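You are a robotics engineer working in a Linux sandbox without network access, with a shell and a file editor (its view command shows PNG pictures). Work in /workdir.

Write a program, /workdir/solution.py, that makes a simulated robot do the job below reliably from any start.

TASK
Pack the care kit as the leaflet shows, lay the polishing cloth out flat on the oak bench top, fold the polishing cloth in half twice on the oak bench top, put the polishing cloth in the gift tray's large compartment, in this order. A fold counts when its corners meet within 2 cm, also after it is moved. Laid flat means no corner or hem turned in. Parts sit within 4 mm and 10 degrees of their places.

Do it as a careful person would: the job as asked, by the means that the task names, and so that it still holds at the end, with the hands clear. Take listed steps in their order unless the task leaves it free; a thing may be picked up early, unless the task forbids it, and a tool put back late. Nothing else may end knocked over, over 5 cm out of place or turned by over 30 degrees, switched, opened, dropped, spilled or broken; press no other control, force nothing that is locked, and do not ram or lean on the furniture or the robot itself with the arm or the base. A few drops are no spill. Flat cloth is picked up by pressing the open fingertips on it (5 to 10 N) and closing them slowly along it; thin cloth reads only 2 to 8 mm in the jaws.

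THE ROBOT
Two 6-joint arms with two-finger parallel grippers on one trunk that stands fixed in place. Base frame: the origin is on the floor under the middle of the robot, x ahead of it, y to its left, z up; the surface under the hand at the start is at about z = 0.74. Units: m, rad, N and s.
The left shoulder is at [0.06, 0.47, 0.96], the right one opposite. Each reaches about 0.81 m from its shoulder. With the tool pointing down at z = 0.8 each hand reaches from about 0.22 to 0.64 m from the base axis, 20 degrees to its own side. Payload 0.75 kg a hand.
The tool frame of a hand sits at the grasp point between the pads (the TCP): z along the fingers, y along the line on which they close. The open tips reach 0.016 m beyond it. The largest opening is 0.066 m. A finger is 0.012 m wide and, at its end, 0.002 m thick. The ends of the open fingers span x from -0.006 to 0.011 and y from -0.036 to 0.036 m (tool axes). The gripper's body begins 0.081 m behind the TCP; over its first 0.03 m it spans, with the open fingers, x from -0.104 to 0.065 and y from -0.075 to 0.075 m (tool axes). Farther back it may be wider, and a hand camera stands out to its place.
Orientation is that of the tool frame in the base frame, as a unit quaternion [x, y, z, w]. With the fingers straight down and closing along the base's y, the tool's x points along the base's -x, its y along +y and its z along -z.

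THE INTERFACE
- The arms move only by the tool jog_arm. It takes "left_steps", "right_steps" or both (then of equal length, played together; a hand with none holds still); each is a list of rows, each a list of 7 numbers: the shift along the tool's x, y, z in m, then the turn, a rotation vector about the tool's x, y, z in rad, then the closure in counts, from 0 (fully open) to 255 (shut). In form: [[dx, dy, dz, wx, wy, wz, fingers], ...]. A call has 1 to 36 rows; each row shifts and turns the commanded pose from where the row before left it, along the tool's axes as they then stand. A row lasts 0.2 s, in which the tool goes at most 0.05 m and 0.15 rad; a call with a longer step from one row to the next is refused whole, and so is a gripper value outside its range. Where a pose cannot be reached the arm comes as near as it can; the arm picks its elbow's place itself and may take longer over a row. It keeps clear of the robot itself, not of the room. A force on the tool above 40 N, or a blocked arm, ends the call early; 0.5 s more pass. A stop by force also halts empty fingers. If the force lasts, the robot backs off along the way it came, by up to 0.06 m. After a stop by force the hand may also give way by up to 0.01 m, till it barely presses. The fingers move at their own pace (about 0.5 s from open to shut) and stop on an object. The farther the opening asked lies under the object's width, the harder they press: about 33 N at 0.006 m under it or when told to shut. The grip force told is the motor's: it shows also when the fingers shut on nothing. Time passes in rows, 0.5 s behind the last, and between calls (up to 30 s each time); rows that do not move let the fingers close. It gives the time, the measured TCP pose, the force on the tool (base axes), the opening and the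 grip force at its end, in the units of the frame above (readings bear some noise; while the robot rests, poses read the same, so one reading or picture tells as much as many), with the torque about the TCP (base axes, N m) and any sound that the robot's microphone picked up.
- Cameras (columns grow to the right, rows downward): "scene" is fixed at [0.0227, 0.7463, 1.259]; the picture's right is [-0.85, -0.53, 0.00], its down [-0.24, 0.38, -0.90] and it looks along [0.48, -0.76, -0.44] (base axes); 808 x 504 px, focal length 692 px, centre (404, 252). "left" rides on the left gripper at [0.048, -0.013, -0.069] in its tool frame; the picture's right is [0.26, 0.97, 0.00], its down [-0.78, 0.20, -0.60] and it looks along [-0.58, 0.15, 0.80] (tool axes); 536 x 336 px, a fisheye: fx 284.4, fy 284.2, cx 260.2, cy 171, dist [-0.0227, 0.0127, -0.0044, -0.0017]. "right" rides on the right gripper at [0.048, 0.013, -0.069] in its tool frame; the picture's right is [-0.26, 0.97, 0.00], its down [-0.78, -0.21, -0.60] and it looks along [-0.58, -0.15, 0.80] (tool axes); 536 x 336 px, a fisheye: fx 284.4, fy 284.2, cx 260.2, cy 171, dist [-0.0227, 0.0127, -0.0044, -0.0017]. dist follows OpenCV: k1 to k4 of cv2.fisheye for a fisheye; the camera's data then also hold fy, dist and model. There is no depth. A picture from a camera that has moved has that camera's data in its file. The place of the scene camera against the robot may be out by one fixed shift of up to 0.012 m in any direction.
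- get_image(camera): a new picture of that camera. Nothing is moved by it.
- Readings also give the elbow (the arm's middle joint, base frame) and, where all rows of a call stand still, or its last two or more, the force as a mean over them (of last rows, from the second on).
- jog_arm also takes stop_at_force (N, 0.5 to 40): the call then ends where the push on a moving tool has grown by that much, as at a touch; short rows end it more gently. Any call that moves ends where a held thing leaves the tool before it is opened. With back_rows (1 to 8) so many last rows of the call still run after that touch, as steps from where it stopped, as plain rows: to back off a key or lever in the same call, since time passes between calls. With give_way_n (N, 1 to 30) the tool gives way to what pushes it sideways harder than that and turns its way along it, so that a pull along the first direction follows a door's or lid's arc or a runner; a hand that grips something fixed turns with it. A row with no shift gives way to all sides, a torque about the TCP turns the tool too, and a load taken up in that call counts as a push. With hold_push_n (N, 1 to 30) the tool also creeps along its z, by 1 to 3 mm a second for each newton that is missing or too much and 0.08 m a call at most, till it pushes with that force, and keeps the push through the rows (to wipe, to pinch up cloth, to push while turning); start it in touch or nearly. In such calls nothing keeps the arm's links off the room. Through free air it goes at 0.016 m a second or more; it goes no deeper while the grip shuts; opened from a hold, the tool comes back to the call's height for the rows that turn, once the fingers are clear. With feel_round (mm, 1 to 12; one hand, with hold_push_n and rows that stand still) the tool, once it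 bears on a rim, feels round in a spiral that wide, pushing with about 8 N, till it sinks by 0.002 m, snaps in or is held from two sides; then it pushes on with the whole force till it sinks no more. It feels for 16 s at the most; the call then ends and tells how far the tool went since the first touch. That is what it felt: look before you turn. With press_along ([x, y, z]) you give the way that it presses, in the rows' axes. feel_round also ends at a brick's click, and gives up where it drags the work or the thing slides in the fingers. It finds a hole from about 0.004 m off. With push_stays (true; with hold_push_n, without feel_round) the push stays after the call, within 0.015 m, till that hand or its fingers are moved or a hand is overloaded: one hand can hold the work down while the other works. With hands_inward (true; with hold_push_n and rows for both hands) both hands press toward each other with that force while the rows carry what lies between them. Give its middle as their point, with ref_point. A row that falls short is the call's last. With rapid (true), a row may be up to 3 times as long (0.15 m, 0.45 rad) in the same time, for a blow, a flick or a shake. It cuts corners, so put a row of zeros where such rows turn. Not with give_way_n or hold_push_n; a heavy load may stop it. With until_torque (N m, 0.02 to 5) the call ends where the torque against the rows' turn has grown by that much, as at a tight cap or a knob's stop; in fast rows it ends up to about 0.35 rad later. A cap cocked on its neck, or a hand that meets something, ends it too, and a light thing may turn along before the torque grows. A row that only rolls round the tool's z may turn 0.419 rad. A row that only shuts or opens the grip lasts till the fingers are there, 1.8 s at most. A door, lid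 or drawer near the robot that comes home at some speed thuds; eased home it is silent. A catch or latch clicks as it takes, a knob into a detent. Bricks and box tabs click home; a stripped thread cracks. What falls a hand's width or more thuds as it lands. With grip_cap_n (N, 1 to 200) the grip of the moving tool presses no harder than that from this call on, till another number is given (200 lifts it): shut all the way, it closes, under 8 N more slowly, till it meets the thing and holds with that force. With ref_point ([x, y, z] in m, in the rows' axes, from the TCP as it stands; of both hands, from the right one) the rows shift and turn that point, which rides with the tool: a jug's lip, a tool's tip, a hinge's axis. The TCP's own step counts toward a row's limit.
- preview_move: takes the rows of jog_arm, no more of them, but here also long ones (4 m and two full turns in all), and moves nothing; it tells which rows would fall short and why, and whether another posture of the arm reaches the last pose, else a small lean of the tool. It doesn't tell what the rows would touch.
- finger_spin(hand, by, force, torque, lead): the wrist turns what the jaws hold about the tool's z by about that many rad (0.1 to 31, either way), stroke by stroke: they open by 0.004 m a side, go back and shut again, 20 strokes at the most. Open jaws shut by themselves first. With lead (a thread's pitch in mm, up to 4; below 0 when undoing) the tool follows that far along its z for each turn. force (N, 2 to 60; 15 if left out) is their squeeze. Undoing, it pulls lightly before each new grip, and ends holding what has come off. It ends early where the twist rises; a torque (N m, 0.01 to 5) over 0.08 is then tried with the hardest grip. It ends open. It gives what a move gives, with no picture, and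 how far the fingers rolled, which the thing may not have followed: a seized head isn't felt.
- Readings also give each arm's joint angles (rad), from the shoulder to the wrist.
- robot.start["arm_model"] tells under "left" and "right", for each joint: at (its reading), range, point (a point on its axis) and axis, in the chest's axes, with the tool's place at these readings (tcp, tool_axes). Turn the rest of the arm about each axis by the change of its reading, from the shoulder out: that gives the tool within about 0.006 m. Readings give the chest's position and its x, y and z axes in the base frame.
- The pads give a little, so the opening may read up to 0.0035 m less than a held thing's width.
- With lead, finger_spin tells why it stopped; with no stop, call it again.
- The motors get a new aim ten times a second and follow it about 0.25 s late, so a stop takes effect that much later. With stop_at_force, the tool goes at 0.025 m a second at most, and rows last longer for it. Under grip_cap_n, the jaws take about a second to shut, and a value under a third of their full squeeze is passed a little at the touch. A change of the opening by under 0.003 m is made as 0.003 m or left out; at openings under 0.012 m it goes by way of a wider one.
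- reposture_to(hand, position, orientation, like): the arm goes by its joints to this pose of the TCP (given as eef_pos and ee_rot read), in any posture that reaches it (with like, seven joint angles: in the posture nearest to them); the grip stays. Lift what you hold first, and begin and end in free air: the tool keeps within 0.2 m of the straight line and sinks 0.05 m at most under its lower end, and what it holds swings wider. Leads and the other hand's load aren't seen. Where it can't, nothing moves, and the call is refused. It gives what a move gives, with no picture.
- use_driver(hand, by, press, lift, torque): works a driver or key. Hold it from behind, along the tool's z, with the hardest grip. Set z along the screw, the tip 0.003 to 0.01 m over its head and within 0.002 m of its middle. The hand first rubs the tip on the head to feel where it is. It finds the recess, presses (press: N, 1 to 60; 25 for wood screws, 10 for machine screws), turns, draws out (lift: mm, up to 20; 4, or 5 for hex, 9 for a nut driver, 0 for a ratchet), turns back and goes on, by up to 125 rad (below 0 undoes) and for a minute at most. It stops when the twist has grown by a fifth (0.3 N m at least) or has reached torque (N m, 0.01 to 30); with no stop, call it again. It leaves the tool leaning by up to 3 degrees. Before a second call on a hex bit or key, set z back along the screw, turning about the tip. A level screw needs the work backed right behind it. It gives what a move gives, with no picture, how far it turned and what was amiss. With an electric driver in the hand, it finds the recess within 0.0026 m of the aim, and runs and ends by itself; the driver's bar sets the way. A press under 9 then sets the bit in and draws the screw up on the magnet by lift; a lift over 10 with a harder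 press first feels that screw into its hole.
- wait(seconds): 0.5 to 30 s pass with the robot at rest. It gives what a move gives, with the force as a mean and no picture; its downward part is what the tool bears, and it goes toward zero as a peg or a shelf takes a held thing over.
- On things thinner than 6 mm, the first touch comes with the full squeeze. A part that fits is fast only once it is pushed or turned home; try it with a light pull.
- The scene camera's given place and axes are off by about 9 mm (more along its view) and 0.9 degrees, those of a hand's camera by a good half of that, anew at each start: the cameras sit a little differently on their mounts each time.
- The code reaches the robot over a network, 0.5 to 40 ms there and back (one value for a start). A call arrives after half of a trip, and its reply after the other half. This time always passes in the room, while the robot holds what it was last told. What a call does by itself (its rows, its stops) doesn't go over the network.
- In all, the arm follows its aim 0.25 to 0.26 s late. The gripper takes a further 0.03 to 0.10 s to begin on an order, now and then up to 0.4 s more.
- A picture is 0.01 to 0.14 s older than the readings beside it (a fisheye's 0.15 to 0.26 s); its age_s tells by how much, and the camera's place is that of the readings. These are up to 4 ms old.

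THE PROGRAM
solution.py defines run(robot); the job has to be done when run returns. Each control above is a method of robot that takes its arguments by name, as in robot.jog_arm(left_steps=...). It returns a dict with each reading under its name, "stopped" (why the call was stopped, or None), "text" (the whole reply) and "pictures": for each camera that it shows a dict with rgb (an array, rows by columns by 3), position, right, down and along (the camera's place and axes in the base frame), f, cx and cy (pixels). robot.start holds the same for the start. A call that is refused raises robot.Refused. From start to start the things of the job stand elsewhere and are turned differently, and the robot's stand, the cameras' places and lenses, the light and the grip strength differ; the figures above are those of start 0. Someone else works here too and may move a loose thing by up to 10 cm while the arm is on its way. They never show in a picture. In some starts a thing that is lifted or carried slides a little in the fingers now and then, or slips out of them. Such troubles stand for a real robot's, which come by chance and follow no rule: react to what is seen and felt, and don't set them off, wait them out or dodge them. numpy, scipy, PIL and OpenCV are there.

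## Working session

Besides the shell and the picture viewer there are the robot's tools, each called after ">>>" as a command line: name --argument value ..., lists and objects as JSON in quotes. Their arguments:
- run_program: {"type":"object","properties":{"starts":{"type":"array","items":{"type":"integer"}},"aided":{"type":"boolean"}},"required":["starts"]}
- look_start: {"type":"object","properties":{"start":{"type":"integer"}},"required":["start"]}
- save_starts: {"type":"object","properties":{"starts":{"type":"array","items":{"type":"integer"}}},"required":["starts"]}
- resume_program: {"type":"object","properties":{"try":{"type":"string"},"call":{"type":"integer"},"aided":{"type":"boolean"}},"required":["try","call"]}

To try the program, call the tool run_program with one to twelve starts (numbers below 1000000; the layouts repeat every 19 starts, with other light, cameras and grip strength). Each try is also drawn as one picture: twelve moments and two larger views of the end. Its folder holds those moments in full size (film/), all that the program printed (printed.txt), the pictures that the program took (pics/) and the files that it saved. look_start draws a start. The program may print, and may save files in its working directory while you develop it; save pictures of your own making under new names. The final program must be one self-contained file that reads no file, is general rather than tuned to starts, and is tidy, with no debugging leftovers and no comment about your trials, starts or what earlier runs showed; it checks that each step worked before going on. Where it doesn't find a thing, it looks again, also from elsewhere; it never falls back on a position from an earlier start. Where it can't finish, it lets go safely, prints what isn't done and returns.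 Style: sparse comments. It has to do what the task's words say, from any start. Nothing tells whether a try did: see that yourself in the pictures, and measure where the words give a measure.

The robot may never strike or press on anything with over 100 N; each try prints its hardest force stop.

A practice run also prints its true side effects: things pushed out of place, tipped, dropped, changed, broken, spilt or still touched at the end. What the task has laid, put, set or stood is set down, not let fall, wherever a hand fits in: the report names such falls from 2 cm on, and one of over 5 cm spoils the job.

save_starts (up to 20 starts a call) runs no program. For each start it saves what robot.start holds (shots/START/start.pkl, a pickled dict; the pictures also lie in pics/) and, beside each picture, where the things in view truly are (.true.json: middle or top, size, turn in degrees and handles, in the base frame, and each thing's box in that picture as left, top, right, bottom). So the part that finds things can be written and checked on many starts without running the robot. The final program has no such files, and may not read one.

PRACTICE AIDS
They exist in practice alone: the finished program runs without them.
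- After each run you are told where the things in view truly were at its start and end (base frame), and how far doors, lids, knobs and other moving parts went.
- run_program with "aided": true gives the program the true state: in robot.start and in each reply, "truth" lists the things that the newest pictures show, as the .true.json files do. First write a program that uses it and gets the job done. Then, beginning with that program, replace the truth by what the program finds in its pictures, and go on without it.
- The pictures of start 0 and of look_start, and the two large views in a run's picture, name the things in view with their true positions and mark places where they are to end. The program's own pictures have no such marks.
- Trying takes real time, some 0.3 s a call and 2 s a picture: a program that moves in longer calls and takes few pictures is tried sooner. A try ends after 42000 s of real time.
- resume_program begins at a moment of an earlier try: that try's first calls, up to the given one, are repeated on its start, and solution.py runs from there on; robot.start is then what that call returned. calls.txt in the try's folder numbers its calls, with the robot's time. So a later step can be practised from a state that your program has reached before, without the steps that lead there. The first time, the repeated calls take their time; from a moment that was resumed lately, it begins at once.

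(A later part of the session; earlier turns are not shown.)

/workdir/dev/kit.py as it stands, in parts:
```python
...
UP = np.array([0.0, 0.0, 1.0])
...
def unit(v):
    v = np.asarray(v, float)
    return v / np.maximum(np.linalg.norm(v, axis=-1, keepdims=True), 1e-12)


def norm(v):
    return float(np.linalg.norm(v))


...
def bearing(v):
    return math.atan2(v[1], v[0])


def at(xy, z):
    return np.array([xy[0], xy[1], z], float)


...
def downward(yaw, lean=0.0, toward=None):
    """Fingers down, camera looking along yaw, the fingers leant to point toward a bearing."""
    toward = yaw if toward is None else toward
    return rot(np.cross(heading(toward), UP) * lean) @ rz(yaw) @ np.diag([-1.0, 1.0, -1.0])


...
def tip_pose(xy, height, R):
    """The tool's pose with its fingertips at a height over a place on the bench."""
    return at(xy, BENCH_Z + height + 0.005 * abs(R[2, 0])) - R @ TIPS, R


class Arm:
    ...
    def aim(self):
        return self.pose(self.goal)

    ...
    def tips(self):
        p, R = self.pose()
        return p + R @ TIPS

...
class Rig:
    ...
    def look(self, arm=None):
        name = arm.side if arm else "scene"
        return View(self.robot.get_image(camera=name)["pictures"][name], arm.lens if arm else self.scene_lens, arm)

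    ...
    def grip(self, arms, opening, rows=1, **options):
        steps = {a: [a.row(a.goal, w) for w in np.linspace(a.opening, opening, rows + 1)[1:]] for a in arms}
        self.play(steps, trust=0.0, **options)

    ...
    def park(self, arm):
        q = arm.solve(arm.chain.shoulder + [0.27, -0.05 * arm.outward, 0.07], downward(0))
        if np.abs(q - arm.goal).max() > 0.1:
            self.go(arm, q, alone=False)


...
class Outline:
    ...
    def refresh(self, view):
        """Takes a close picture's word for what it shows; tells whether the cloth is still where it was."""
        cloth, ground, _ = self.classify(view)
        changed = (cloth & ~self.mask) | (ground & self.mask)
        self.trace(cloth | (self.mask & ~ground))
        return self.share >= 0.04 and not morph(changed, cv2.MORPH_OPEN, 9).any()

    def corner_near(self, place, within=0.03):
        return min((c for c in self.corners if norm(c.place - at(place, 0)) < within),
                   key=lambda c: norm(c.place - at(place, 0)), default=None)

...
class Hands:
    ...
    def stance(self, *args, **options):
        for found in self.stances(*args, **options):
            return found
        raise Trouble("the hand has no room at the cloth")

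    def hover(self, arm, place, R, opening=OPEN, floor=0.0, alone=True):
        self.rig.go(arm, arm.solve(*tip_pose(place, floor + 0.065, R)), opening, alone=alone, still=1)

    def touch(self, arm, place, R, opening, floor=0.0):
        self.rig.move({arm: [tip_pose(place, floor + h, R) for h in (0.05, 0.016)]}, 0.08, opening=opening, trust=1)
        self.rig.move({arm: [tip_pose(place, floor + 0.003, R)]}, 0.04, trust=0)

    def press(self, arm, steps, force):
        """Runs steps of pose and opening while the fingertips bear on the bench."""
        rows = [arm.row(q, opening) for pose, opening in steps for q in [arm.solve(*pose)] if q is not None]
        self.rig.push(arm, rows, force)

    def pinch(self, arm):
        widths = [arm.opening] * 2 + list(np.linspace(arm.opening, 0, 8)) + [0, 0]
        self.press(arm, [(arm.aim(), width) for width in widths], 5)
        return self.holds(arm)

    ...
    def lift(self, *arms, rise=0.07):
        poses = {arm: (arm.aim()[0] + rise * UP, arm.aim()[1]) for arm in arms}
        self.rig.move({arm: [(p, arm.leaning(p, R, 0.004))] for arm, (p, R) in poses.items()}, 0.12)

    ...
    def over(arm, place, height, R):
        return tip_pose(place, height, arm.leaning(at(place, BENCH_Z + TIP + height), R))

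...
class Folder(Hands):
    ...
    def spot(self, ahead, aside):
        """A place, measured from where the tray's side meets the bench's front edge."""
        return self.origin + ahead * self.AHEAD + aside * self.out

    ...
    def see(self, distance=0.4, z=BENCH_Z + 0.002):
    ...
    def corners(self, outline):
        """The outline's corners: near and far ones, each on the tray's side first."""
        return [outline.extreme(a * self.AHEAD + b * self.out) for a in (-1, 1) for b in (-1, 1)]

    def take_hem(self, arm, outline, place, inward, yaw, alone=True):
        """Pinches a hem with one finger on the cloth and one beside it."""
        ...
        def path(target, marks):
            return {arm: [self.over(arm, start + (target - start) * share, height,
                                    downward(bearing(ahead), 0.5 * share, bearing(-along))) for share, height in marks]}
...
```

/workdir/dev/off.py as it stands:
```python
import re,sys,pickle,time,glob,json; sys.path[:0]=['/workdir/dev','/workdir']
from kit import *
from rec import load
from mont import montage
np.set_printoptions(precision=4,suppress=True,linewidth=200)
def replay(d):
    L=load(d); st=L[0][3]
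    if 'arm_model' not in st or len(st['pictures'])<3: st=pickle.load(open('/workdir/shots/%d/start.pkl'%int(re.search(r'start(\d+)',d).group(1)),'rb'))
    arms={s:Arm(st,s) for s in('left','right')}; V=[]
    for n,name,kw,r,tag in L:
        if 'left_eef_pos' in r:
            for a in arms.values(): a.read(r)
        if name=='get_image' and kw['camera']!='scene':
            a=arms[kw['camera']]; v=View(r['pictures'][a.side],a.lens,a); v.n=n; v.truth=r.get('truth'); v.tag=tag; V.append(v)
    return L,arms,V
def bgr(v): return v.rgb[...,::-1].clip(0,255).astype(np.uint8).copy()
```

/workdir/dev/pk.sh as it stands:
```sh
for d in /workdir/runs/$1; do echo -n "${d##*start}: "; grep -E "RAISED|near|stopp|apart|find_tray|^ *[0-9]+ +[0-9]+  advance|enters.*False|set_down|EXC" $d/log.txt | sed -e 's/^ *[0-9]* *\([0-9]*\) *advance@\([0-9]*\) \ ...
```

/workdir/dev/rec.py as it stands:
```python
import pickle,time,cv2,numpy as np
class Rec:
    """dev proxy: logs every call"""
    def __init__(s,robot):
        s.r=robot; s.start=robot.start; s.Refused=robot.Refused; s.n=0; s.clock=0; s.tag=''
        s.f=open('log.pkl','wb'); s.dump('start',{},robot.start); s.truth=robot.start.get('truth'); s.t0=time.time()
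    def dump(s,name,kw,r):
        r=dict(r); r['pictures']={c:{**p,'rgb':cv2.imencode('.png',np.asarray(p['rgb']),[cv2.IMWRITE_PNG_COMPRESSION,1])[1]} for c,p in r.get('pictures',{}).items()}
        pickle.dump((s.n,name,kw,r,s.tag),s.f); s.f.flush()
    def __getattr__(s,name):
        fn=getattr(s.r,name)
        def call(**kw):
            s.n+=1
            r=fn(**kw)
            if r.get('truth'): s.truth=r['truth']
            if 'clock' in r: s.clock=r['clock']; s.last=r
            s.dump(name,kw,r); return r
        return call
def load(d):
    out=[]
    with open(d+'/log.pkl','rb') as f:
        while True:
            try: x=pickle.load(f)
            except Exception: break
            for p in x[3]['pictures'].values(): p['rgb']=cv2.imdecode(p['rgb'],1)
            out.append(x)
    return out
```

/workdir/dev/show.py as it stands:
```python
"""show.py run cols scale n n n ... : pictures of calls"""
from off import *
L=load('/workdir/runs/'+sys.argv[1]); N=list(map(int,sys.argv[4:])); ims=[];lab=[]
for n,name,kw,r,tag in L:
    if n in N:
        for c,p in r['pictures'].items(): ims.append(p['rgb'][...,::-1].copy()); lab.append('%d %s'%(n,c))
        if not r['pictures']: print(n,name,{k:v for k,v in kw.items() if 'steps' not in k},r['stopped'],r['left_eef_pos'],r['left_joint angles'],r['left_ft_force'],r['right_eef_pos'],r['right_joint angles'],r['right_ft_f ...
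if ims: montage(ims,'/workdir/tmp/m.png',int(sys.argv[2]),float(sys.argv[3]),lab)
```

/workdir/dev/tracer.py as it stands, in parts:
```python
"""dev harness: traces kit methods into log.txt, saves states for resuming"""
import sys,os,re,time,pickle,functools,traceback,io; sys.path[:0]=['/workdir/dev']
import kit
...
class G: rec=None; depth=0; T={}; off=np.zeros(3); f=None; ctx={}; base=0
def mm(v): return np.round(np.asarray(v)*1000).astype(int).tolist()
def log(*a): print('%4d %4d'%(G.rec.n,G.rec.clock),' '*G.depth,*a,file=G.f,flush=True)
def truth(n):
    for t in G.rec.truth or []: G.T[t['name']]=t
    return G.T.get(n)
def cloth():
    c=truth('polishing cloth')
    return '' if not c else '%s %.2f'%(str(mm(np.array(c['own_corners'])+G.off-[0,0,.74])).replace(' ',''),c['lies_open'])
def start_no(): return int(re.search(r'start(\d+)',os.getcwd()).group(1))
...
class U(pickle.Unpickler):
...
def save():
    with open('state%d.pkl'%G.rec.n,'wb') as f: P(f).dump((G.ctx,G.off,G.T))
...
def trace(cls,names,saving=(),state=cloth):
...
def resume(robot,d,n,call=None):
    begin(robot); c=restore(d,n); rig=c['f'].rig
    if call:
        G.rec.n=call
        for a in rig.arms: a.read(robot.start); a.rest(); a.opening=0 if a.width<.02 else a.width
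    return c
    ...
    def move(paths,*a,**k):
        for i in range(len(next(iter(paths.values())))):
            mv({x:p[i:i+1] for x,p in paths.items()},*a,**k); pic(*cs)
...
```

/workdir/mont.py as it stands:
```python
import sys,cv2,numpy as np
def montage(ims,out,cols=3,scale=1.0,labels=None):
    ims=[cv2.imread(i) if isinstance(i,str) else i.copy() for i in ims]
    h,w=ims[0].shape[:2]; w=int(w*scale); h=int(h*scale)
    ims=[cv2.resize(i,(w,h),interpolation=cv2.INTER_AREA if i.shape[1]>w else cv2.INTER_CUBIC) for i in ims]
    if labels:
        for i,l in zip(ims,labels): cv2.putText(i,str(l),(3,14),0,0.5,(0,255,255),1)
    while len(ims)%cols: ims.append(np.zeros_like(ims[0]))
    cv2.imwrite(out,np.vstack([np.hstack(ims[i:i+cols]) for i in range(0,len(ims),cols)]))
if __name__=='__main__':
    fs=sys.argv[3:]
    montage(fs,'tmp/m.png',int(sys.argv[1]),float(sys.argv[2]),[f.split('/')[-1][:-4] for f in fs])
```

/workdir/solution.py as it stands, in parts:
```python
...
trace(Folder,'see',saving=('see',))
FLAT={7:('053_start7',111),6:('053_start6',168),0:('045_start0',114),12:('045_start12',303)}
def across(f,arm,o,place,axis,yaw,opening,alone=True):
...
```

View /workdir/tmp/m.png

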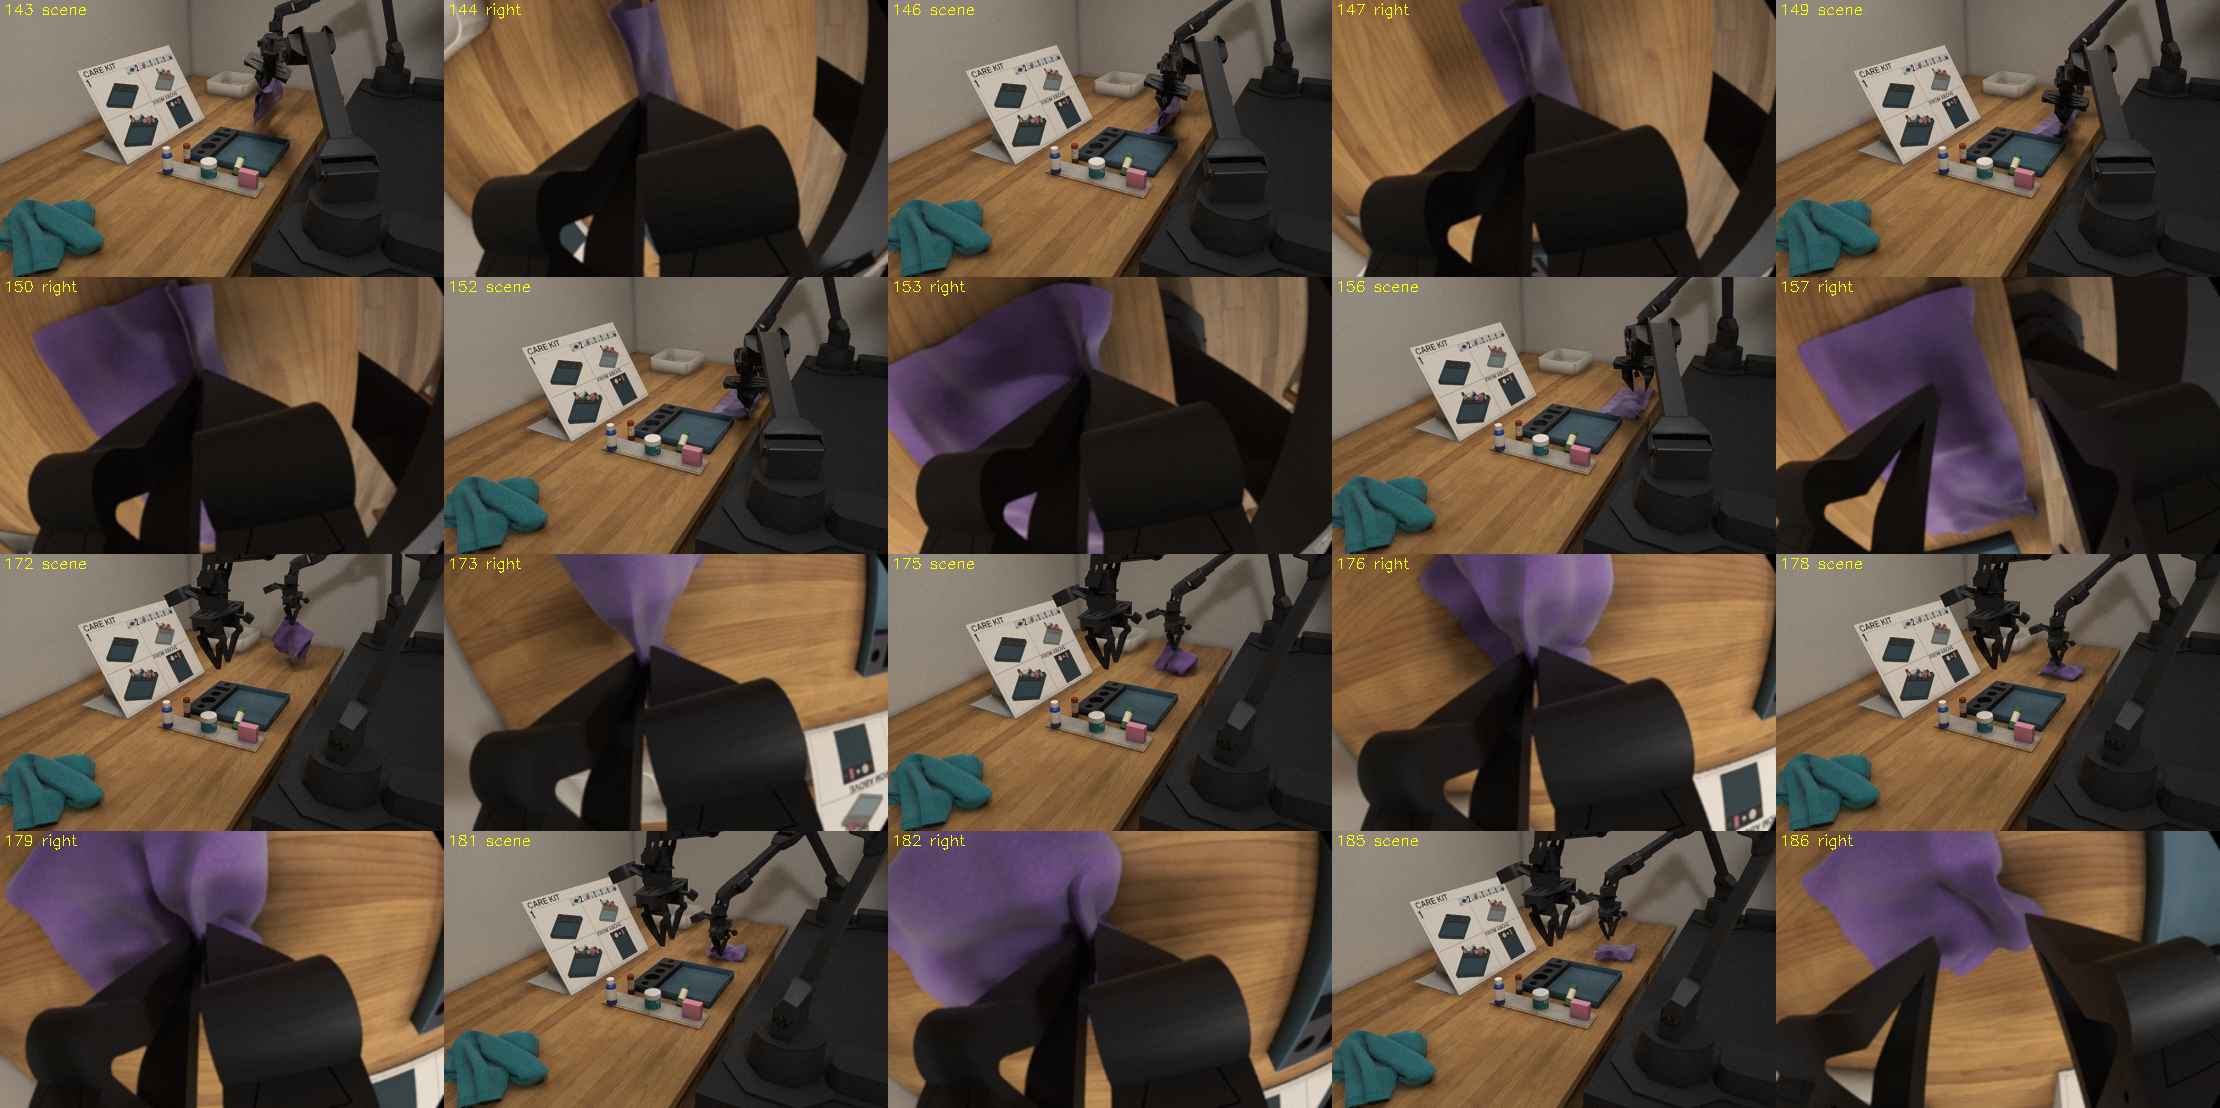

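```bash
cd /workdir
cat > dev/x_s.py <<'E'
import sys; sys.path[:0]=['/workdir/dev']
from tracer import *
trace(Folder,'see',saving=('see',))
FLAT={7:('054_start7',122),6:('053_start6',168),0:('045_start0',114),12:('045_start12',303)}
def C(): return np.array(truth('polishing cloth')['own_corners'])+G.off
@guarded
def run(robot):
    k=start_no(); c=resume(robot,*FLAT[k]); f=c['f']; rig=f.rig; L,Rr=f.helper,f.main; f.tail=f.AHEAD
    o=f.see(); n0,n1,f0,f1=f.corners(o); ahead=unit(f0+f1-n0-n1); aside=np.cross(ahead,UP)
    I={n:int(np.argmin(np.linalg.norm(C()[:,:2]-p[:2],axis=1))) for n,p in dict(n0=n0,n1=n1,f0=f0,f1=f1).items()}
    top={L:I['n0'],Rr:I['n1']}; bot={L:I['f0'],Rr:I['f1']}; log(I)
    if k in (7,0):
        Y={L:2.6,Rr:-2.2}
        for a,n in ((L,n0),(Rr,n1)):
            cn=o.corner_near(n); _,R=f.stance(a,[cn.place+.025*cn.inward],[Y[a]],.056)
            f.hover(a,cn.place+.025*cn.inward,R,.056,alone=a is L); o.refresh(rig.look(a)); cn=o.corner_near(n) or cn
            f.touch(a,cn.place+.025*cn.inward,R,.056); f.pinch(a)
    else:
        Y={L:1.57,Rr:-1.57}
        f.take_hem(L,o,n0+.025*aside,ahead,Y[L]); f.take_hem(Rr,o,n1-.025*aside,ahead,Y[Rr],alone=False)
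    def rep():
        rig.look(L); rig.look(Rr); c=C(); log('pic',*['%.1f tips %s top %s bot %s |'%(a.width*1000,mm(a.tips()-[0,0,.74]),mm(c[top[a]]-a.tips()),mm(c[bot[a]]-[0,0,.74])) for a in Y])
    rep(); W=norm(L.tips()-Rr.tips()); S={L:.175-W/2,Rr:.175+W/2}
    def go(*marks,**k):
        rig.move({a:[f.over(a,f.spot(x,S[a]),h,downward(Y[a])) for x,h in marks] for a in Y},.12,**k); rep()
    go((.07,.1),(.1,.3),(.03,.3),still=5)
    go((.035,.265),(.10,.19),(.17,.125))
    go((.13,.11),(.09,.07))
    for back,h in ((.02,.035),(0,.016),(0,.012)):
        c=C(); rig.move({a:[f.over(a,a.tips()+c[bot[a]]-c[top[a]]+(back+(.0 if k in (7,0) else .02))*f.AHEAD,h,downward(Y[a]))] for a in Y},.06,trust=1); rep()
    save(); rig.grip(list(Y),.04,3); rep(); f.lift(L,Rr); rep(); c=C(); log('miss',*[mm(c[top[a]]-c[bot[a]]) for a in Y])
    f.last_seen=f.spot(.08,.17); o=f.see(.3)
E
cp dev/x_s.py solution.py; head -3 runs/054_start7/calls.txt | cut -c1-200; tail -1 runs/054_start7/calls.txt | cut -c1-200
```

```text
1 2.9 s jog_arm
2 7.2 s jog_arm
3 7.3 s get_image
192 362.9 s get_image
```

>>> resume_program --try "054_start7" --call 122 --aided true

```text
start 7: the program ran to its end; ended at 342 s after 50 calls; force stops 0; side effects: care basket was pushed out of place; picture: runs/055_start7/film.png
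truly, at the start (base frame, m): silver dip jar middle [0.443, 0.265, 0.772], turned -90.0 degrees; gem wash bottle middle [0.558, 0.294, 0.786], turned 25.0 degrees; rouge stick middle [0.544, 0.214, 0.772], turned -174.0 degrees; polish stick middle [0.38, 0.206, 0.77], turned 6.0 degrees; buffing block middle [0.326, 0.265, 0.771], turned -90.0 degrees; polishing cloth middle [0.691, -0.315, 0.759], its own corners [[0.796, -0.241, 0.781], [0.616, -0.22, 0.745], [0.582, -0.377, 0.745], [0.764, -0.387, 0.747]], 40% lying open; oak bench top top [0.645, 0.085, 0.74], turned -90.0 degrees; gift tray's large compartment top [0.396, 0.085, 0.745], turned -90.0 degrees; teal t-shirt middle [0.627, 0.63, 0.766], its own corners (two of the hem, then the upper outer ends) [[0.604, 0.685, 0.746], [0.651, 0.66, 0.742], [0.593, 0.621, 0.741], [0.773, 0.632, 0.747]], the middle of its top edge [0.665, 0.591, 0.742], 20% lying open; gift tray middle [0.43, 0.085, 0.753], turned -90.0 degrees
truly, at the end (base frame, m): silver dip jar middle [0.443, 0.265, 0.772], turned -90.0 degrees; gem wash bottle middle [0.558, 0.294, 0.786], turned 25.0 degrees; rouge stick middle [0.544, 0.214, 0.772], turned -174.0 degrees; polish stick middle [0.381, 0.211, 0.773], turned 7.0 degrees; buffing block middle [0.326, 0.265, 0.771], turned -90.0 degrees; polishing cloth middle [0.373, -0.173, 0.745], its own corners [[0.275, -0.293, 0.742], [0.358, -0.026, 0.741], [0.353, -0.031, 0.757], [0.269, -0.267, 0.743]], 48% lying open; oak bench top top [0.645, 0.085, 0.74], turned -90.0 degrees; gift tray's large compartment top [0.4, 0.094, 0.745], turned -90.0 degrees; gift tray middle [0.435, 0.094, 0.753], turned -90.0 degrees; care goods board middle [0.44, 0.265, 0.744], turned -90.0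 degrees
```

>>> resume_program --try "045_start12" --call 303 --aided true

```text
start 12: the program ran to its end; ended at 702 s after 49 calls; force stops 0; side effects: care basket was pushed out of place; picture: runs/056_start12/film.png
truly, at the start (base frame, m): silver dip jar middle [0.455, 0.251, 0.772], turned -118.0 degrees; gem wash bottle middle [0.636, 0.231, 0.755], turned -93.0 degrees; rouge stick middle [0.391, 0.206, 0.769], turned 108.0 degrees; polish stick middle [0.277, 0.283, 0.772], turned 47.0 degrees; buffing block middle [0.34, 0.315, 0.768], turned -17.0 degrees; polishing cloth middle [0.513, -0.402, 0.759], its own corners [[0.621, -0.333, 0.781], [0.442, -0.305, 0.745], [0.402, -0.459, 0.745], [0.583, -0.478, 0.747]], 41% lying open; oak bench top top [0.645, 0.085, 0.74], turned -90.0 degrees; gift tray's large compartment top [0.396, 0.085, 0.745], turned -90.0 degrees; care goods board middle [0.44, 0.265, 0.744], turned -90.0 degrees; gift tray middle [0.43, 0.085, 0.753], turned -90.0 degrees; small basket middle [0.51, -0.4, 0.77], turned -105.0 degrees
truly, at the end (base frame, m): silver dip jar middle [0.455, 0.251, 0.772], turned -118.0 degrees; gem wash bottle middle [0.636, 0.231, 0.755], turned -93.0 degrees; rouge stick middle [0.391, 0.215, 0.776], turned 104.0 degrees; polish stick middle [0.277, 0.283, 0.772], turned 47.0 degrees; buffing block middle [0.34, 0.316, 0.768], turned -17.0 degrees; polishing cloth middle [0.341, -0.189, 0.745], its own corners [[0.269, -0.051, 0.747], [0.316, -0.32, 0.741], [0.338, -0.321, 0.752], [0.289, -0.051, 0.744]], 45% lying open; oak bench top top [0.645, 0.085, 0.74], turned -90.0 degrees; gift tray's large compartment top [0.391, 0.099, 0.745], turned -93.0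 degrees; gift tray middle [0.426, 0.097, 0.753], turned -93.0 degrees; care goods board middle [0.44, 0.265, 0.744], turned -90.0 degrees
```

```bash
cd /workdir && cat runs/055_*/log.txt runs/056_*/log.txt | cut -c1-230 | sed 's/(.* s[01]\..)//; s/, /,/g'
```

```text
 128  273  see@122  share 0.92 c[411,-199] short 12  w40.0/66.0 [[555,-339,1],[547,-67,5],[275,-65,5],[282,-341,6]] 0.98
 128  273  {'n0': 2,'n1': 3,'f0': 1,'f1': 0}
 141  305  pic 2.5 tips [297,-86,7] top [-19,20,10] bot [541,-73,5] | 6.5 tips [292,-306,3] top [-13,-12,3] bot [528,-352,1] |
 144  310  pic 2.5 tips [286,-92,301] top [-20,20,2] bot [316,-48,80] | 2.2 tips [284,-313,304] top [-8,-12,-1] bot [285,-319,47] |
 147  313  pic 2.5 tips [425,-90,125] top [-22,21,1] bot [348,-44,1] | 2.2 tips [423,-312,121] top [-8,-12,-2] bot [282,-297,1] |
 150  315  pic 2.5 tips [346,-93,72] top [-20,20,7] bot [348,-44,1] | 2.2 tips [348,-311,72] top [-9,-12,-2] bot [282,-297,1] |
 153  317  pic 2.5 tips [382,-67,36] top [-19,20,9] bot [348,-43,1] | 2.2 tips [313,-284,35] top [-9,-12,-2] bot [282,-297,1] |
 156  319  pic 2.5 tips [368,-66,18] top [-20,19,10] bot [349,-43,1] | 2.2 tips [293,-283,17] top [-9,-12,-1] bot [278,-299,1] |
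 159  320  pic 2.5 tips [365,-65,11] top [-20,19,11] bot [349,-42,1] | 2.2 tips [289,-284,13] top [-9,-12,-1] bot [277,-300,1] |
 162  321  pic 39.4 tips [373,-56,8] top [-27,14,3] bot [361,-28,1] | 39.7 tips [283,-291,10] top [-10,22,-7] bot [278,-295,2] |
 165  322  pic 40.0 tips [378,-52,75] top [-21,20,-58] bot [361,-27,1] | 39.7 tips [283,-293,79] top [-11,25,-76] bot [278,-294,2] |
 165  322  miss [-5,-5,16] [-6,26,1]
 172  342  see@165  share 0.45 c[377,-182] short 97  w40.0/65.7 [[278,-294,2],[361,-27,1],[356,-32,17],[272,-268,3]] 0.48
 309  637  see@303  share 0.92 c[432,-224] short 15  w39.7/66.0 [[563,-72,1],[576,-343,1],[304,-367,1],[287,-104,13]] 0.96
 309  637  {'n0': 3,'n1': 2,'f0': 0,'f1': 1}
 321  668  pic 2.2 tips [304,-133,8] top [-7,24,0] bot [544,-79,1] | 2.2 tips [311,-337,4] top [-7,-36,2] bot [555,-349,1] |
 324  673  pic 2.2 tips [290,-98,293] top [-8,21,-3] bot [279,-81,36] | 2.2 tips [290,-301,305] top [-1,-36,1] bot [282,-345,57] |
 327  676  pic 2.2 tips [428,-92,122] top [-9,21,-4] bot [289,-53,7] | 2.2 tips [426,-302,122] top [-3,-36,-1] bot [319,-324,1] |
 330  678  pic 2.2 tips [351,-93,69] top [-9,21,0] bot [288,-53,7] | 2.2 tips [352,-302,71] top [-3,-36,-1] bot [319,-324,1] |
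 333  680  pic 2.2 tips [336,-75,34] top [-8,21,4] bot [286,-50,7] | 2.2 tips [362,-289,34] top [-3,-36,0] bot [320,-322,1] |
 336  682  pic 2.2 tips [315,-71,18] top [-7,21,4] bot [278,-49,7] | 2.2 tips [345,-284,17] top [-4,-36,-1] bot [321,-319,1] |
 339  683  pic 2.2 tips [307,-74,15] top [-8,21,3] bot [274,-49,7] | 2.2 tips [344,-283,12] top [-4,-36,0] bot [319,-318,1] |
 342  684  pic 39.7 tips [305,-69,9] top [-11,21,-5] bot [273,-48,6] | 39.8 tips [345,-282,12] top [-2,-36,0] bot [320,-317,1] |
 345  685  pic 39.7 tips [304,-66,74] top [-10,18,-70] bot [273,-48,7] | 39.8 tips [345,-282,83] top [-2,-36,-71] bot [320,-317,1] |
 345  685  miss [20,0,-3] [22,-1,11]
 352  701  see@345  share 0.42 c[350,-180] short 98  w39.7/65.9 [[273,-48,7],[320,-317,1],[342,-318,12],[293,-48,4]] 0.45
```

```bash
cd /workdir && python3 dev/show.py 056_start12 3 1.0 321 339 342 345 344 349
```

```text
349 jog_arm {} None [0.3316, 0.42, 1.0325] [0.164, -0.262, 0.0, 1.943, 0.026, 1.471, 0.199] [11.1, -2.2, 4.3] [0.3789, -0.2038, 0.94] [0.634, 0.63, 0.0, 1.14, 0.138, 1.923, 0.136] [-14.2, -11.3, -3.2] 
```

View /workdir/tmp/m.png

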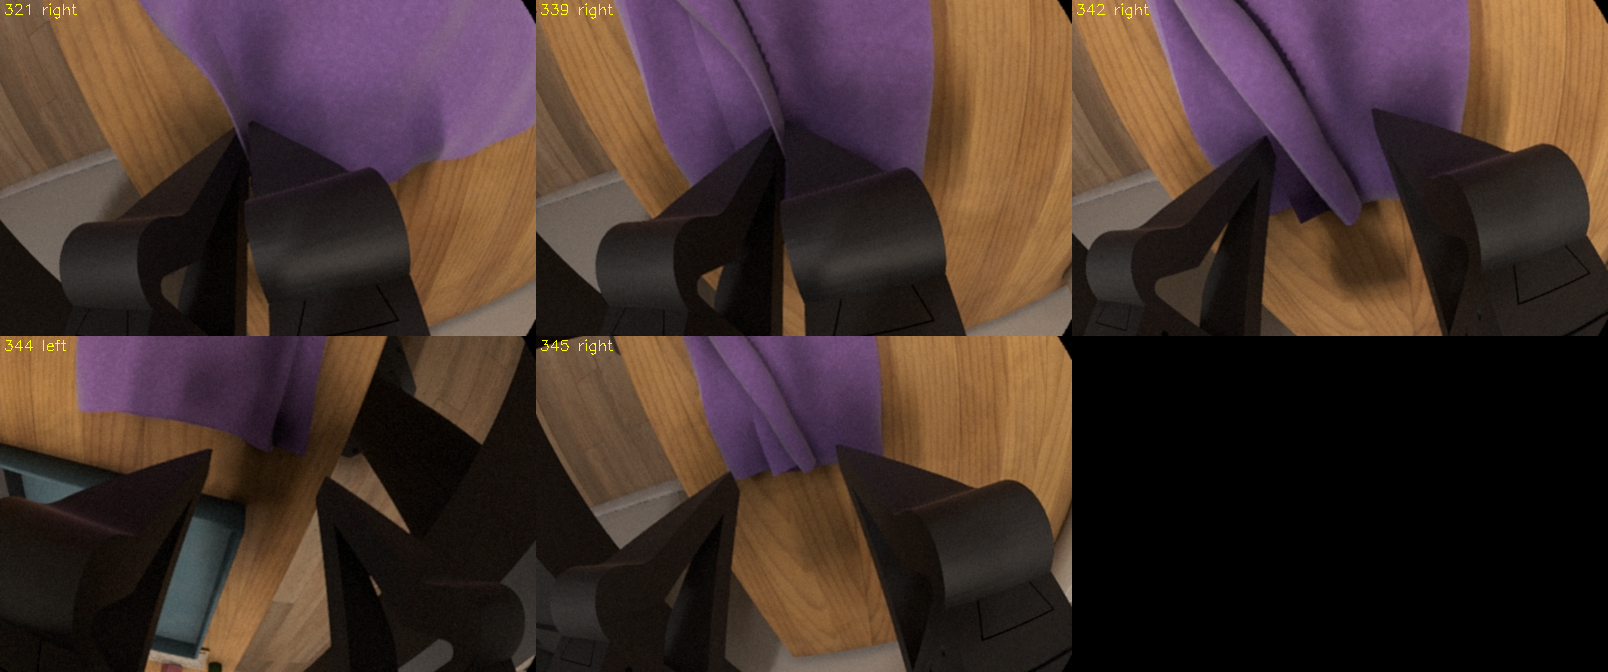

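```bash
cd /workdir/dev && cat > a.py <<'E'
from off import *
def mm(v): return str(np.round(np.asarray(v)*1000).astype(int).tolist()).replace(' ','')
for d in ['018_start0','023_start0','024_start0','025_start0','026_start0','045_start12']:
    L=load('/workdir/runs/'+d); print(d); last=None; out=[]
    for n,name,kw,r,tag in L:
        if d[:3]=='045' and n<303: continue
        t=[x for x in r.get('truth') or [] if x['name']=='polishing cloth']
        if 'left_width' in r: w=(r['left_width'],r['right_width'],mm(np.array(r['left_eef_pos'])-[0,0,.756]),mm(np.array(r['right_eef_pos'])-[0,0,.756]))
        if t and r['pictures']:
            c=np.array(t[0]['own_corners'])-[0,0,.74]
            if last is None or np.abs(c-last).max()>.004: out.append((n,list(r['pictures']),*w,mm(c))); last=c
    for o in out[-7:]: print(*o)
E
python3 a.py
```

```text
018_start0
0 ['right'] 0.066 0.0659 [294,194,294] [368,-198,317] [[305,-34,8],[304,-300,6],[579,-315,1],[575,-39,11]]
9 ['left'] 0.002 0.0018 [555,-37,12] [560,-298,15] [[535,-42,11],[547,-305,33],[562,-322,1],[586,-53,11]]
12 ['left'] 0.0394 0.0404 [564,-33,12] [565,-304,17] [[528,-51,12],[586,-315,2],[562,-323,1],[586,-53,11]]
16 ['right'] 0.0659 0.066 [296,199,296] [470,-197,215] [[604,-44,13],[586,-315,2],[562,-323,1],[588,-51,7]]
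023_start0
0 ['right'] 0.066 0.066 [294,194,294] [368,-227,315] [[279,-73,8],[270,-341,6],[544,-363,1],[549,-87,11]]
9 ['left'] 0.002 0.0014 [305,-81,123] [295,-324,141] [[292,-71,137],[291,-326,157],[479,-365,1],[496,-90,11]]
12 ['left'] 0.002 0.0014 [477,-89,16] [465,-345,21] [[458,-86,21],[460,-349,35],[475,-365,1],[497,-89,11]]
15 ['left'] 0.0498 0.0504 [480,-87,11] [465,-350,17] [[540,-107,10],[487,-359,10],[475,-365,1],[497,-89,11]]
024_start0
0 ['right'] 0.066 0.066 [294,194,294] [368,-227,315] [[279,-73,8],[270,-341,6],[544,-363,1],[549,-87,11]]
025_start0
0 ['right'] 0.066 0.066 [294,194,294] [368,-227,315] [[279,-73,8],[270,-341,6],[544,-363,1],[549,-87,11]]
9 ['left'] 0.0023 0.0016 [300,-95,124] [288,-316,139] [[294,-72,129],[291,-344,149],[477,-364,1],[481,-88,11]]
12 ['left'] 0.0022 0.0016 [454,-102,19] [447,-339,19] [[446,-87,13],[446,-368,26],[476,-364,1],[482,-88,11]]
15 ['left'] 0.0501 0.0497 [460,-97,16] [451,-341,18] [[474,-100,38],[461,-369,3],[476,-364,1],[482,-88,11]]
19 ['right'] 0.066 0.0657 [292,196,299] [334,-235,234] [[494,-94,17],[462,-367,3],[477,-362,1],[479,-85,11]]
026_start0
0 ['scene'] 0.066 0.0657 [292,196,299] [334,-235,234] [[494,-94,17],[462,-367,3],[477,-362,1],[479,-85,11]]
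14 ['right'] 0.066 0.066 [292,198,299] [392,-235,238] [[476,-76,14],[481,-351,3],[495,-344,1],[460,-70,11]]
20 ['right'] 0.066 0.0085 [292,198,299] [419,-94,3] [[453,-61,41],[478,-330,3],[492,-324,1],[449,-56,6]]
23 ['right'] 0.066 0.0074 [292,198,299] [434,-305,24] [[481,-322,52],[478,-330,3],[493,-324,1],[455,-279,53]]
25 ['right'] 0.066 0.0402 [292,198,299] [433,-310,21] [[493,-334,11],[478,-330,3],[493,-324,1],[480,-323,15]]
045_start12
305 ['right'] 0.0397 0.066 [329,422,280] [400,-339,264] [[559,-75,1],[572,-346,1],[300,-370,1],[283,-107,13]]
317 ['right'] 0.0026 0.055 [300,-136,4] [312,-340,63] [[526,-58,1],[567,-327,1],[292,-369,1],[288,-119,4]]
322 ['left'] 0.0025 0.002 [301,-132,128] [310,-338,151] [[470,-93,1],[469,-363,1],[304,-366,158],[289,-115,128]]
329 ['right'] 0.0402 0.066 [325,420,273] [400,-322,174] [[486,-87,1],[459,-360,1],[426,-354,8],[423,-103,18]]
340 ['right'] 0.0402 0.0062 [325,420,273] [419,-167,87] [[475,-145,82],[461,-341,1],[426,-334,6],[424,-164,110]]
345 ['right'] 0.0402 0.0656 [325,420,273] [407,-337,127] [[457,-330,42],[461,-342,1],[436,-338,5],[401,-334,8]]
359 ['right'] 0.0402 0.0658 [325,420,273] [398,8,123] [[476,55,35],[476,41,6],[450,41,10],[414,41,13]]
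```

```bash
cd /workdir
cat > dev/x_n.py <<'E'
import sys; sys.path[:0]=['/workdir/dev']
from tracer import *
trace(Folder,'see',saving=('see',))
def C(): return np.array(truth('polishing cloth')['own_corners'])+G.off
@guarded
def run(robot):
    c=resume(robot,'056_start12',345); f=c['f']; rig=f.rig; arm=f.main; rig.park(f.helper)
    def nudge(side,inside,opening,shut,force):
        c=C(); t,b=((3,0),(2,1))[side]; other=((2,1),(3,0))[side][0]
        along=unit(at(c[other]-c[t],0)); out=np.cross(UP,along); out*=-np.sign(out[0])
        hem=at(c[t],0)+.022*along; mid=hem+(opening/2-inside)*out
        R=downward(bearing(along)+(0 if side else math.pi)); f.hover(arm,mid,R,opening,-.02); f.touch(arm,mid,R,opening,.002); rig.look(arm)
        W=[opening]*3+list(np.linspace(opening,shut,4)[1:])+[shut]*2
        f.press(arm,[(tip_pose(mid+(opening-w)/2*out,.004,R),w) for w in W],force); w=arm.width; rig.look(arm)
        f.lift(arm,rise=.045); rig.look(arm); d=C()
        log('pic',side,inside,opening,force,'w%.1f'%(w*1000),'top',mm(d[t]-c[t]),'bot',mm(d[b]-c[b]),'miss',mm(d[3]-d[0]),mm(d[2]-d[1]))
    f.hover(arm,f.spot(.08,.2),downward(1.57)); rig.look(arm)
    nudge(1,.007,.02,.008,3); nudge(0,.007,.02,.008,3); nudge(1,.007,.018,.008,6); nudge(0,.007,.018,.008,1)
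    f.see(.3)
E
cp dev/x_n.py solution.py
```

```text
(no output)
```

>>> resume_program --try "056_start12" --call 345 --aided true

```text
start 12: the program ran to its end; ended at 739 s after 41 calls; force stops 0; side effects: care basket was pushed out of place; picture: runs/057_start12/film.png
truly, at the start (base frame, m): silver dip jar middle [0.455, 0.251, 0.772], turned -118.0 degrees; gem wash bottle middle [0.636, 0.231, 0.755], turned -93.0 degrees; rouge stick middle [0.391, 0.206, 0.769], turned 108.0 degrees; polish stick middle [0.277, 0.283, 0.772], turned 47.0 degrees; buffing block middle [0.34, 0.315, 0.768], turned -17.0 degrees; polishing cloth middle [0.513, -0.402, 0.759], its own corners [[0.621, -0.333, 0.781], [0.442, -0.305, 0.745], [0.402, -0.459, 0.745], [0.583, -0.478, 0.747]], 41% lying open; oak bench top top [0.645, 0.085, 0.74], turned -90.0 degrees; gift tray's large compartment top [0.396, 0.085, 0.745], turned -90.0 degrees; care goods board middle [0.44, 0.265, 0.744], turned -90.0 degrees; gift tray middle [0.43, 0.085, 0.753], turned -90.0 degrees; small basket middle [0.51, -0.4, 0.77], turned -105.0 degrees
truly, at the end (base frame, m): silver dip jar middle [0.455, 0.251, 0.772], turned -118.0 degrees; gem wash bottle middle [0.636, 0.231, 0.755], turned -93.0 degrees; rouge stick middle [0.391, 0.215, 0.776], turned 104.0 degrees; polish stick middle [0.277, 0.283, 0.772], turned 47.0 degrees; buffing block middle [0.34, 0.316, 0.768], turned -17.0 degrees; polishing cloth middle [0.335, -0.185, 0.745], its own corners [[0.258, -0.05, 0.745], [0.315, -0.316, 0.741], [0.318, -0.32, 0.746], [0.278, -0.05, 0.742]], 44% lying open; oak bench top top [0.645, 0.085, 0.74], turned -90.0 degrees; gift tray's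 large compartment top [0.391, 0.099, 0.745], turned -93.0 degrees; gift tray middle [0.426, 0.097, 0.753], turned -93.0 degrees; care goods board middle [0.44, 0.265, 0.744], turned -90.0 degrees; teal t-shirt middle [0.627, 0.63, 0.766], its own corners (two of the hem, then the upper outer ends) [[0.604, 0.685, 0.746], [0.651, 0.66, 0.742], [0.593, 0.621, 0.741], [0.773, 0.632, 0.747]], the middle of its top edge [0.665, 0.591, 0.742], 20% lying open
```

```bash
cd /workdir && cat > dev/lg.sh <<'E'
cat /workdir/runs/$1*/log.txt | cut -c1-${2:-260} | sed 's/(.* s[01]\..)//; s/, /,/g; s/  */ /g'
E
sh dev/lg.sh 057; N=$(grep ' pic ' runs/057*/log.txt | head -3 | awk '{print $1-4, $1-2, $1}' | tr '\n' ' '); python3 dev/show.py 057_start12 3 0.7 $N
```

```text
 356 705 pic 1 0.007 0.02 3 w10.4 top [-15,1,-7] bot [3,3,0] miss [19,-1,-2] [4,-3,4]
 364 713 pic 0 0.007 0.02 3 w8.5 top [2,0,-1] bot [-3,-1,0] miss [24,0,-3] [4,-3,4]
 372 722 pic 1 0.007 0.018 6 w7.2 top [-7,1,0] bot [-6,1,0] miss [24,-1,-3] [3,-3,4]
 380 730 pic 0 0.007 0.018 1 w7.3 top [-10,-1,39] bot [-7,1,1] miss [21,-3,35] [3,-4,5]
 386 738 see@380 share 0.42 c[346,-176] short 101 w39.7/66.0 [[262,-47,5],[319,-313,1],[322,-317,6],[282,-47,2]] 0.44
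```

View /workdir/tmp/m.png

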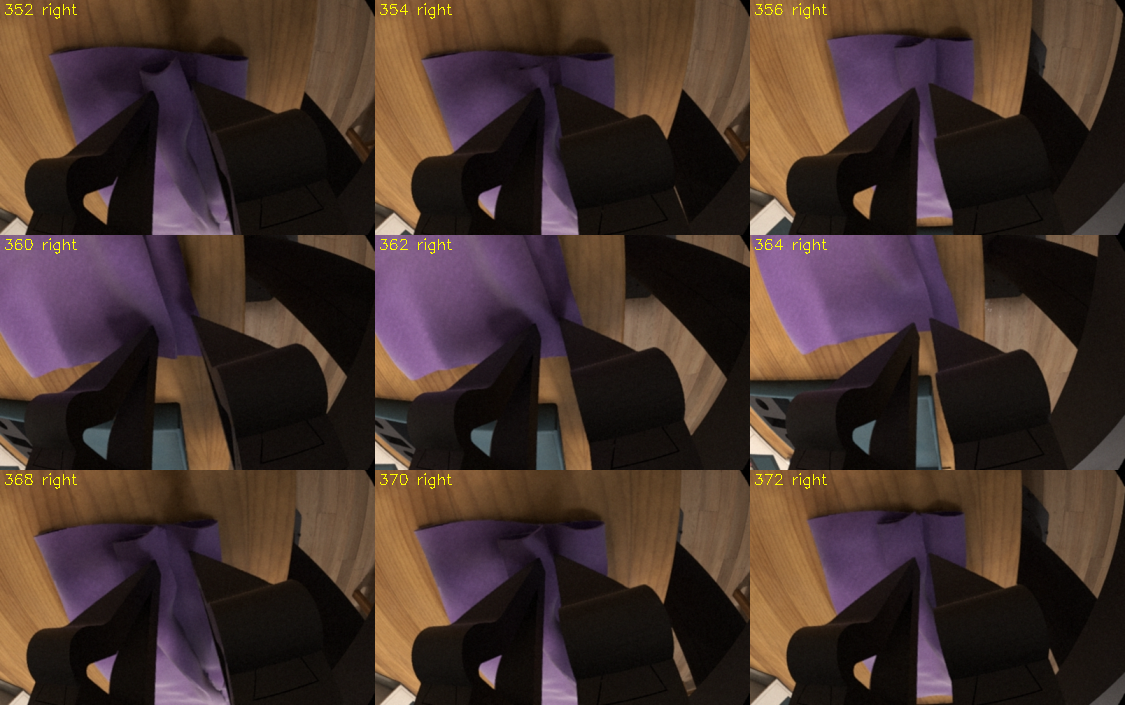

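```bash
cd /workdir && cat > dev/x_b.py <<'E'
import sys; sys.path[:0]=['/workdir/dev']
from tracer import *
trace(Folder,'see',saving=('see',))
def C(): return np.array(truth('polishing cloth')['own_corners'])+G.off
@guarded
def run(robot):
    k=start_no(); c=resume(robot,*{7:('054_start7',122),12:('057_start12',380)}[k]); f=c['f']; rig=f.rig; arm=f.main; rig.park(f.helper)
    def trial(t,other,side,bite,gap,force,roll,shut=0.):
        c=C(); along=unit(at(c[other]-c[t],0)); out=np.cross(UP,along); out*=np.sign(out@(c[t]-np.array(truth('polishing cloth')['centre'])))
        opening=bite+gap; mid=at(c[t],0)+side*along+(opening/2-bite)*out
        yaw=min((bearing(along),bearing(-along)),key=lambda y:abs(y-.4)); R=downward(yaw,roll,bearing(-out))
        f.hover(arm,mid,R,opening,-.02); f.touch(arm,mid,R,opening,abs(math.sin(roll))*opening/2)
        f.press(arm,[(arm.aim(),w) for w in [opening]*3+list(np.linspace(opening,shut,6)[1:])+[shut]*2],force); w=arm.width
        p,R=arm.aim(); rig.move({arm:[(p+.035*UP,R)]},.1,still=2); rig.look(arm); d=C(); rel=d[t]-arm.tips(); w2=arm.width
        rig.move({arm:[(p+.004*UP+.012*out*(w2>.0009),R)]},.1); rig.grip([arm],.025,2); tp=arm.tips(); f.lift(arm,rise=.04); rig.look(arm); e=C()
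        log(t,mm([side,bite,gap]),force,roll,'w%.1f %.1f'%(w*1000,w2*1000),'dz',mm(d[:,2]-c[:,2]),'held',mm([rel@out,-rel@along,rel[2]]),'land',mm([(e[t]-tp)@out,-(e[t]-tp)@along,e[t,2]-.74]))
    f.hover(arm,f.spot(.08,.2),downward(1.57)); rig.look(arm)
    if k==7:
        for t,o in ((3,2),(0,3),(1,0),(2,1)):
            for bite,force,roll in {3:((.008,3,0),(.014,3,0),(.014,10,0),(.02,3,0),(.02,10,0)),0:((.008,5,.12),(.014,5,.12),(.014,5,.25),(.02,5,.12),(.02,5,.25)),
                                    1:((.014,5,-.1),(.02,5,-.1),(.014,5,.5),(.02,5,.5),(.025,5,0)),2:((.014,1,0),(.02,1,.06),(.025,8,.06))}[t]:
                trial(t,o,.012 if t!=2 else .022,bite,.008,force,roll)
    else:
        for t,o in ((3,2),(2,3)):
            for bite,force in ((.007,1),(.007,4),(.012,1),(.012,4),(.018,2)): trial(t,o,.018,bite,.008,force,0)
    f.see(.3)
E
cp dev/x_b.py solution.py; python3 - <<'E'
import sys; sys.path[:0]=['/workdir/dev']
from rec import load
L=load('/workdir/runs/057_start12'); print([t for t in L[-1][3]['truth'] if t['name']=='polishing cloth'])
E
grep -n "def downward" -A6 src/a_geom.py
```

```text
[{'name': 'polishing cloth', 'centre': [0.335, -0.185, 0.745], 'corners': [[0.258, -0.05, 0.745], [0.288, -0.315, 0.741], [0.394, -0.329, 0.745], [0.398, -0.049, 0.744]], 'top_z': 0.767, 'own_corners': [[0.258, -0.05, 0.745], [0.315, -0.316, 0.741], [0.318, -0.32, 0.746], [0.278, -0.05, 0.742]], 'lies_open': 0.44}]
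77:def downward(yaw, lean=0.0, toward=None):
78-    """Fingers down, camera looking along yaw, the fingers leant to point toward a bearing."""
79-    toward = yaw if toward is None else toward
80-    return rot(np.cross(heading(toward), UP) * lean) @ rz(yaw) @ np.diag([-1.0, 1.0, -1.0])
81-
82-
83-def blend(R0, R1, share):
```

>>> resume_program --try "054_start7" --call 122 --aided true

```text
start 7: the program ran to its end; ended at 305 s after 27 calls; force stops 0; side effects: care basket was pushed out of place; picture: runs/058_start7/film.png
truly, at the start (base frame, m): silver dip jar middle [0.443, 0.265, 0.772], turned -90.0 degrees; gem wash bottle middle [0.558, 0.294, 0.786], turned 25.0 degrees; rouge stick middle [0.544, 0.214, 0.772], turned -174.0 degrees; polish stick middle [0.38, 0.206, 0.77], turned 6.0 degrees; buffing block middle [0.326, 0.265, 0.771], turned -90.0 degrees; polishing cloth middle [0.691, -0.315, 0.759], its own corners [[0.796, -0.241, 0.781], [0.616, -0.22, 0.745], [0.582, -0.377, 0.745], [0.764, -0.387, 0.747]], 40% lying open; oak bench top top [0.645, 0.085, 0.74], turned -90.0 degrees; gift tray's large compartment top [0.396, 0.085, 0.745], turned -90.0 degrees; teal t-shirt middle [0.627, 0.63, 0.766], its own corners (two of the hem, then the upper outer ends) [[0.604, 0.685, 0.746], [0.651, 0.66, 0.742], [0.593, 0.621, 0.741], [0.773, 0.632, 0.747]], the middle of its top edge [0.665, 0.591, 0.742], 20% lying open; gift tray middle [0.43, 0.085, 0.753], turned -90.0 degrees
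truly, at the end (base frame, m): silver dip jar middle [0.443, 0.265, 0.772], turned -90.0 degrees; gem wash bottle middle [0.558, 0.294, 0.786], turned 25.0 degrees; rouge stick middle [0.544, 0.214, 0.772], turned -174.0 degrees; polish stick middle [0.38, 0.206, 0.77], turned 6.0 degrees; buffing block middle [0.326, 0.265, 0.771], turned -90.0 degrees; polishing cloth middle [0.405, -0.201, 0.742], its own corners [[0.548, -0.342, 0.741], [0.543, -0.067, 0.745], [0.272, -0.064, 0.746], [0.273, -0.338, 0.741]], 99% lying open; oak bench top top [0.645, 0.085, 0.74], turned -90.0 degrees; gift tray's large compartment top [0.396, 0.085, 0.745], turned -90.0 degrees; care goods board middle [0.44, 0.265, 0.744], turned -90.0 degrees; teal t-shirt middle [0.627, 0.63, 0.766], its own corners (two of the hem, then the upper outer ends) [[0.604, 0.685, 0.746], [0.651, 0.66, 0.742], [0.593, 0.621, 0.741], [0.773, 0.632, 0.747]], the middle of its top edge [0.665, 0.591, 0.742], 20% lying open
```

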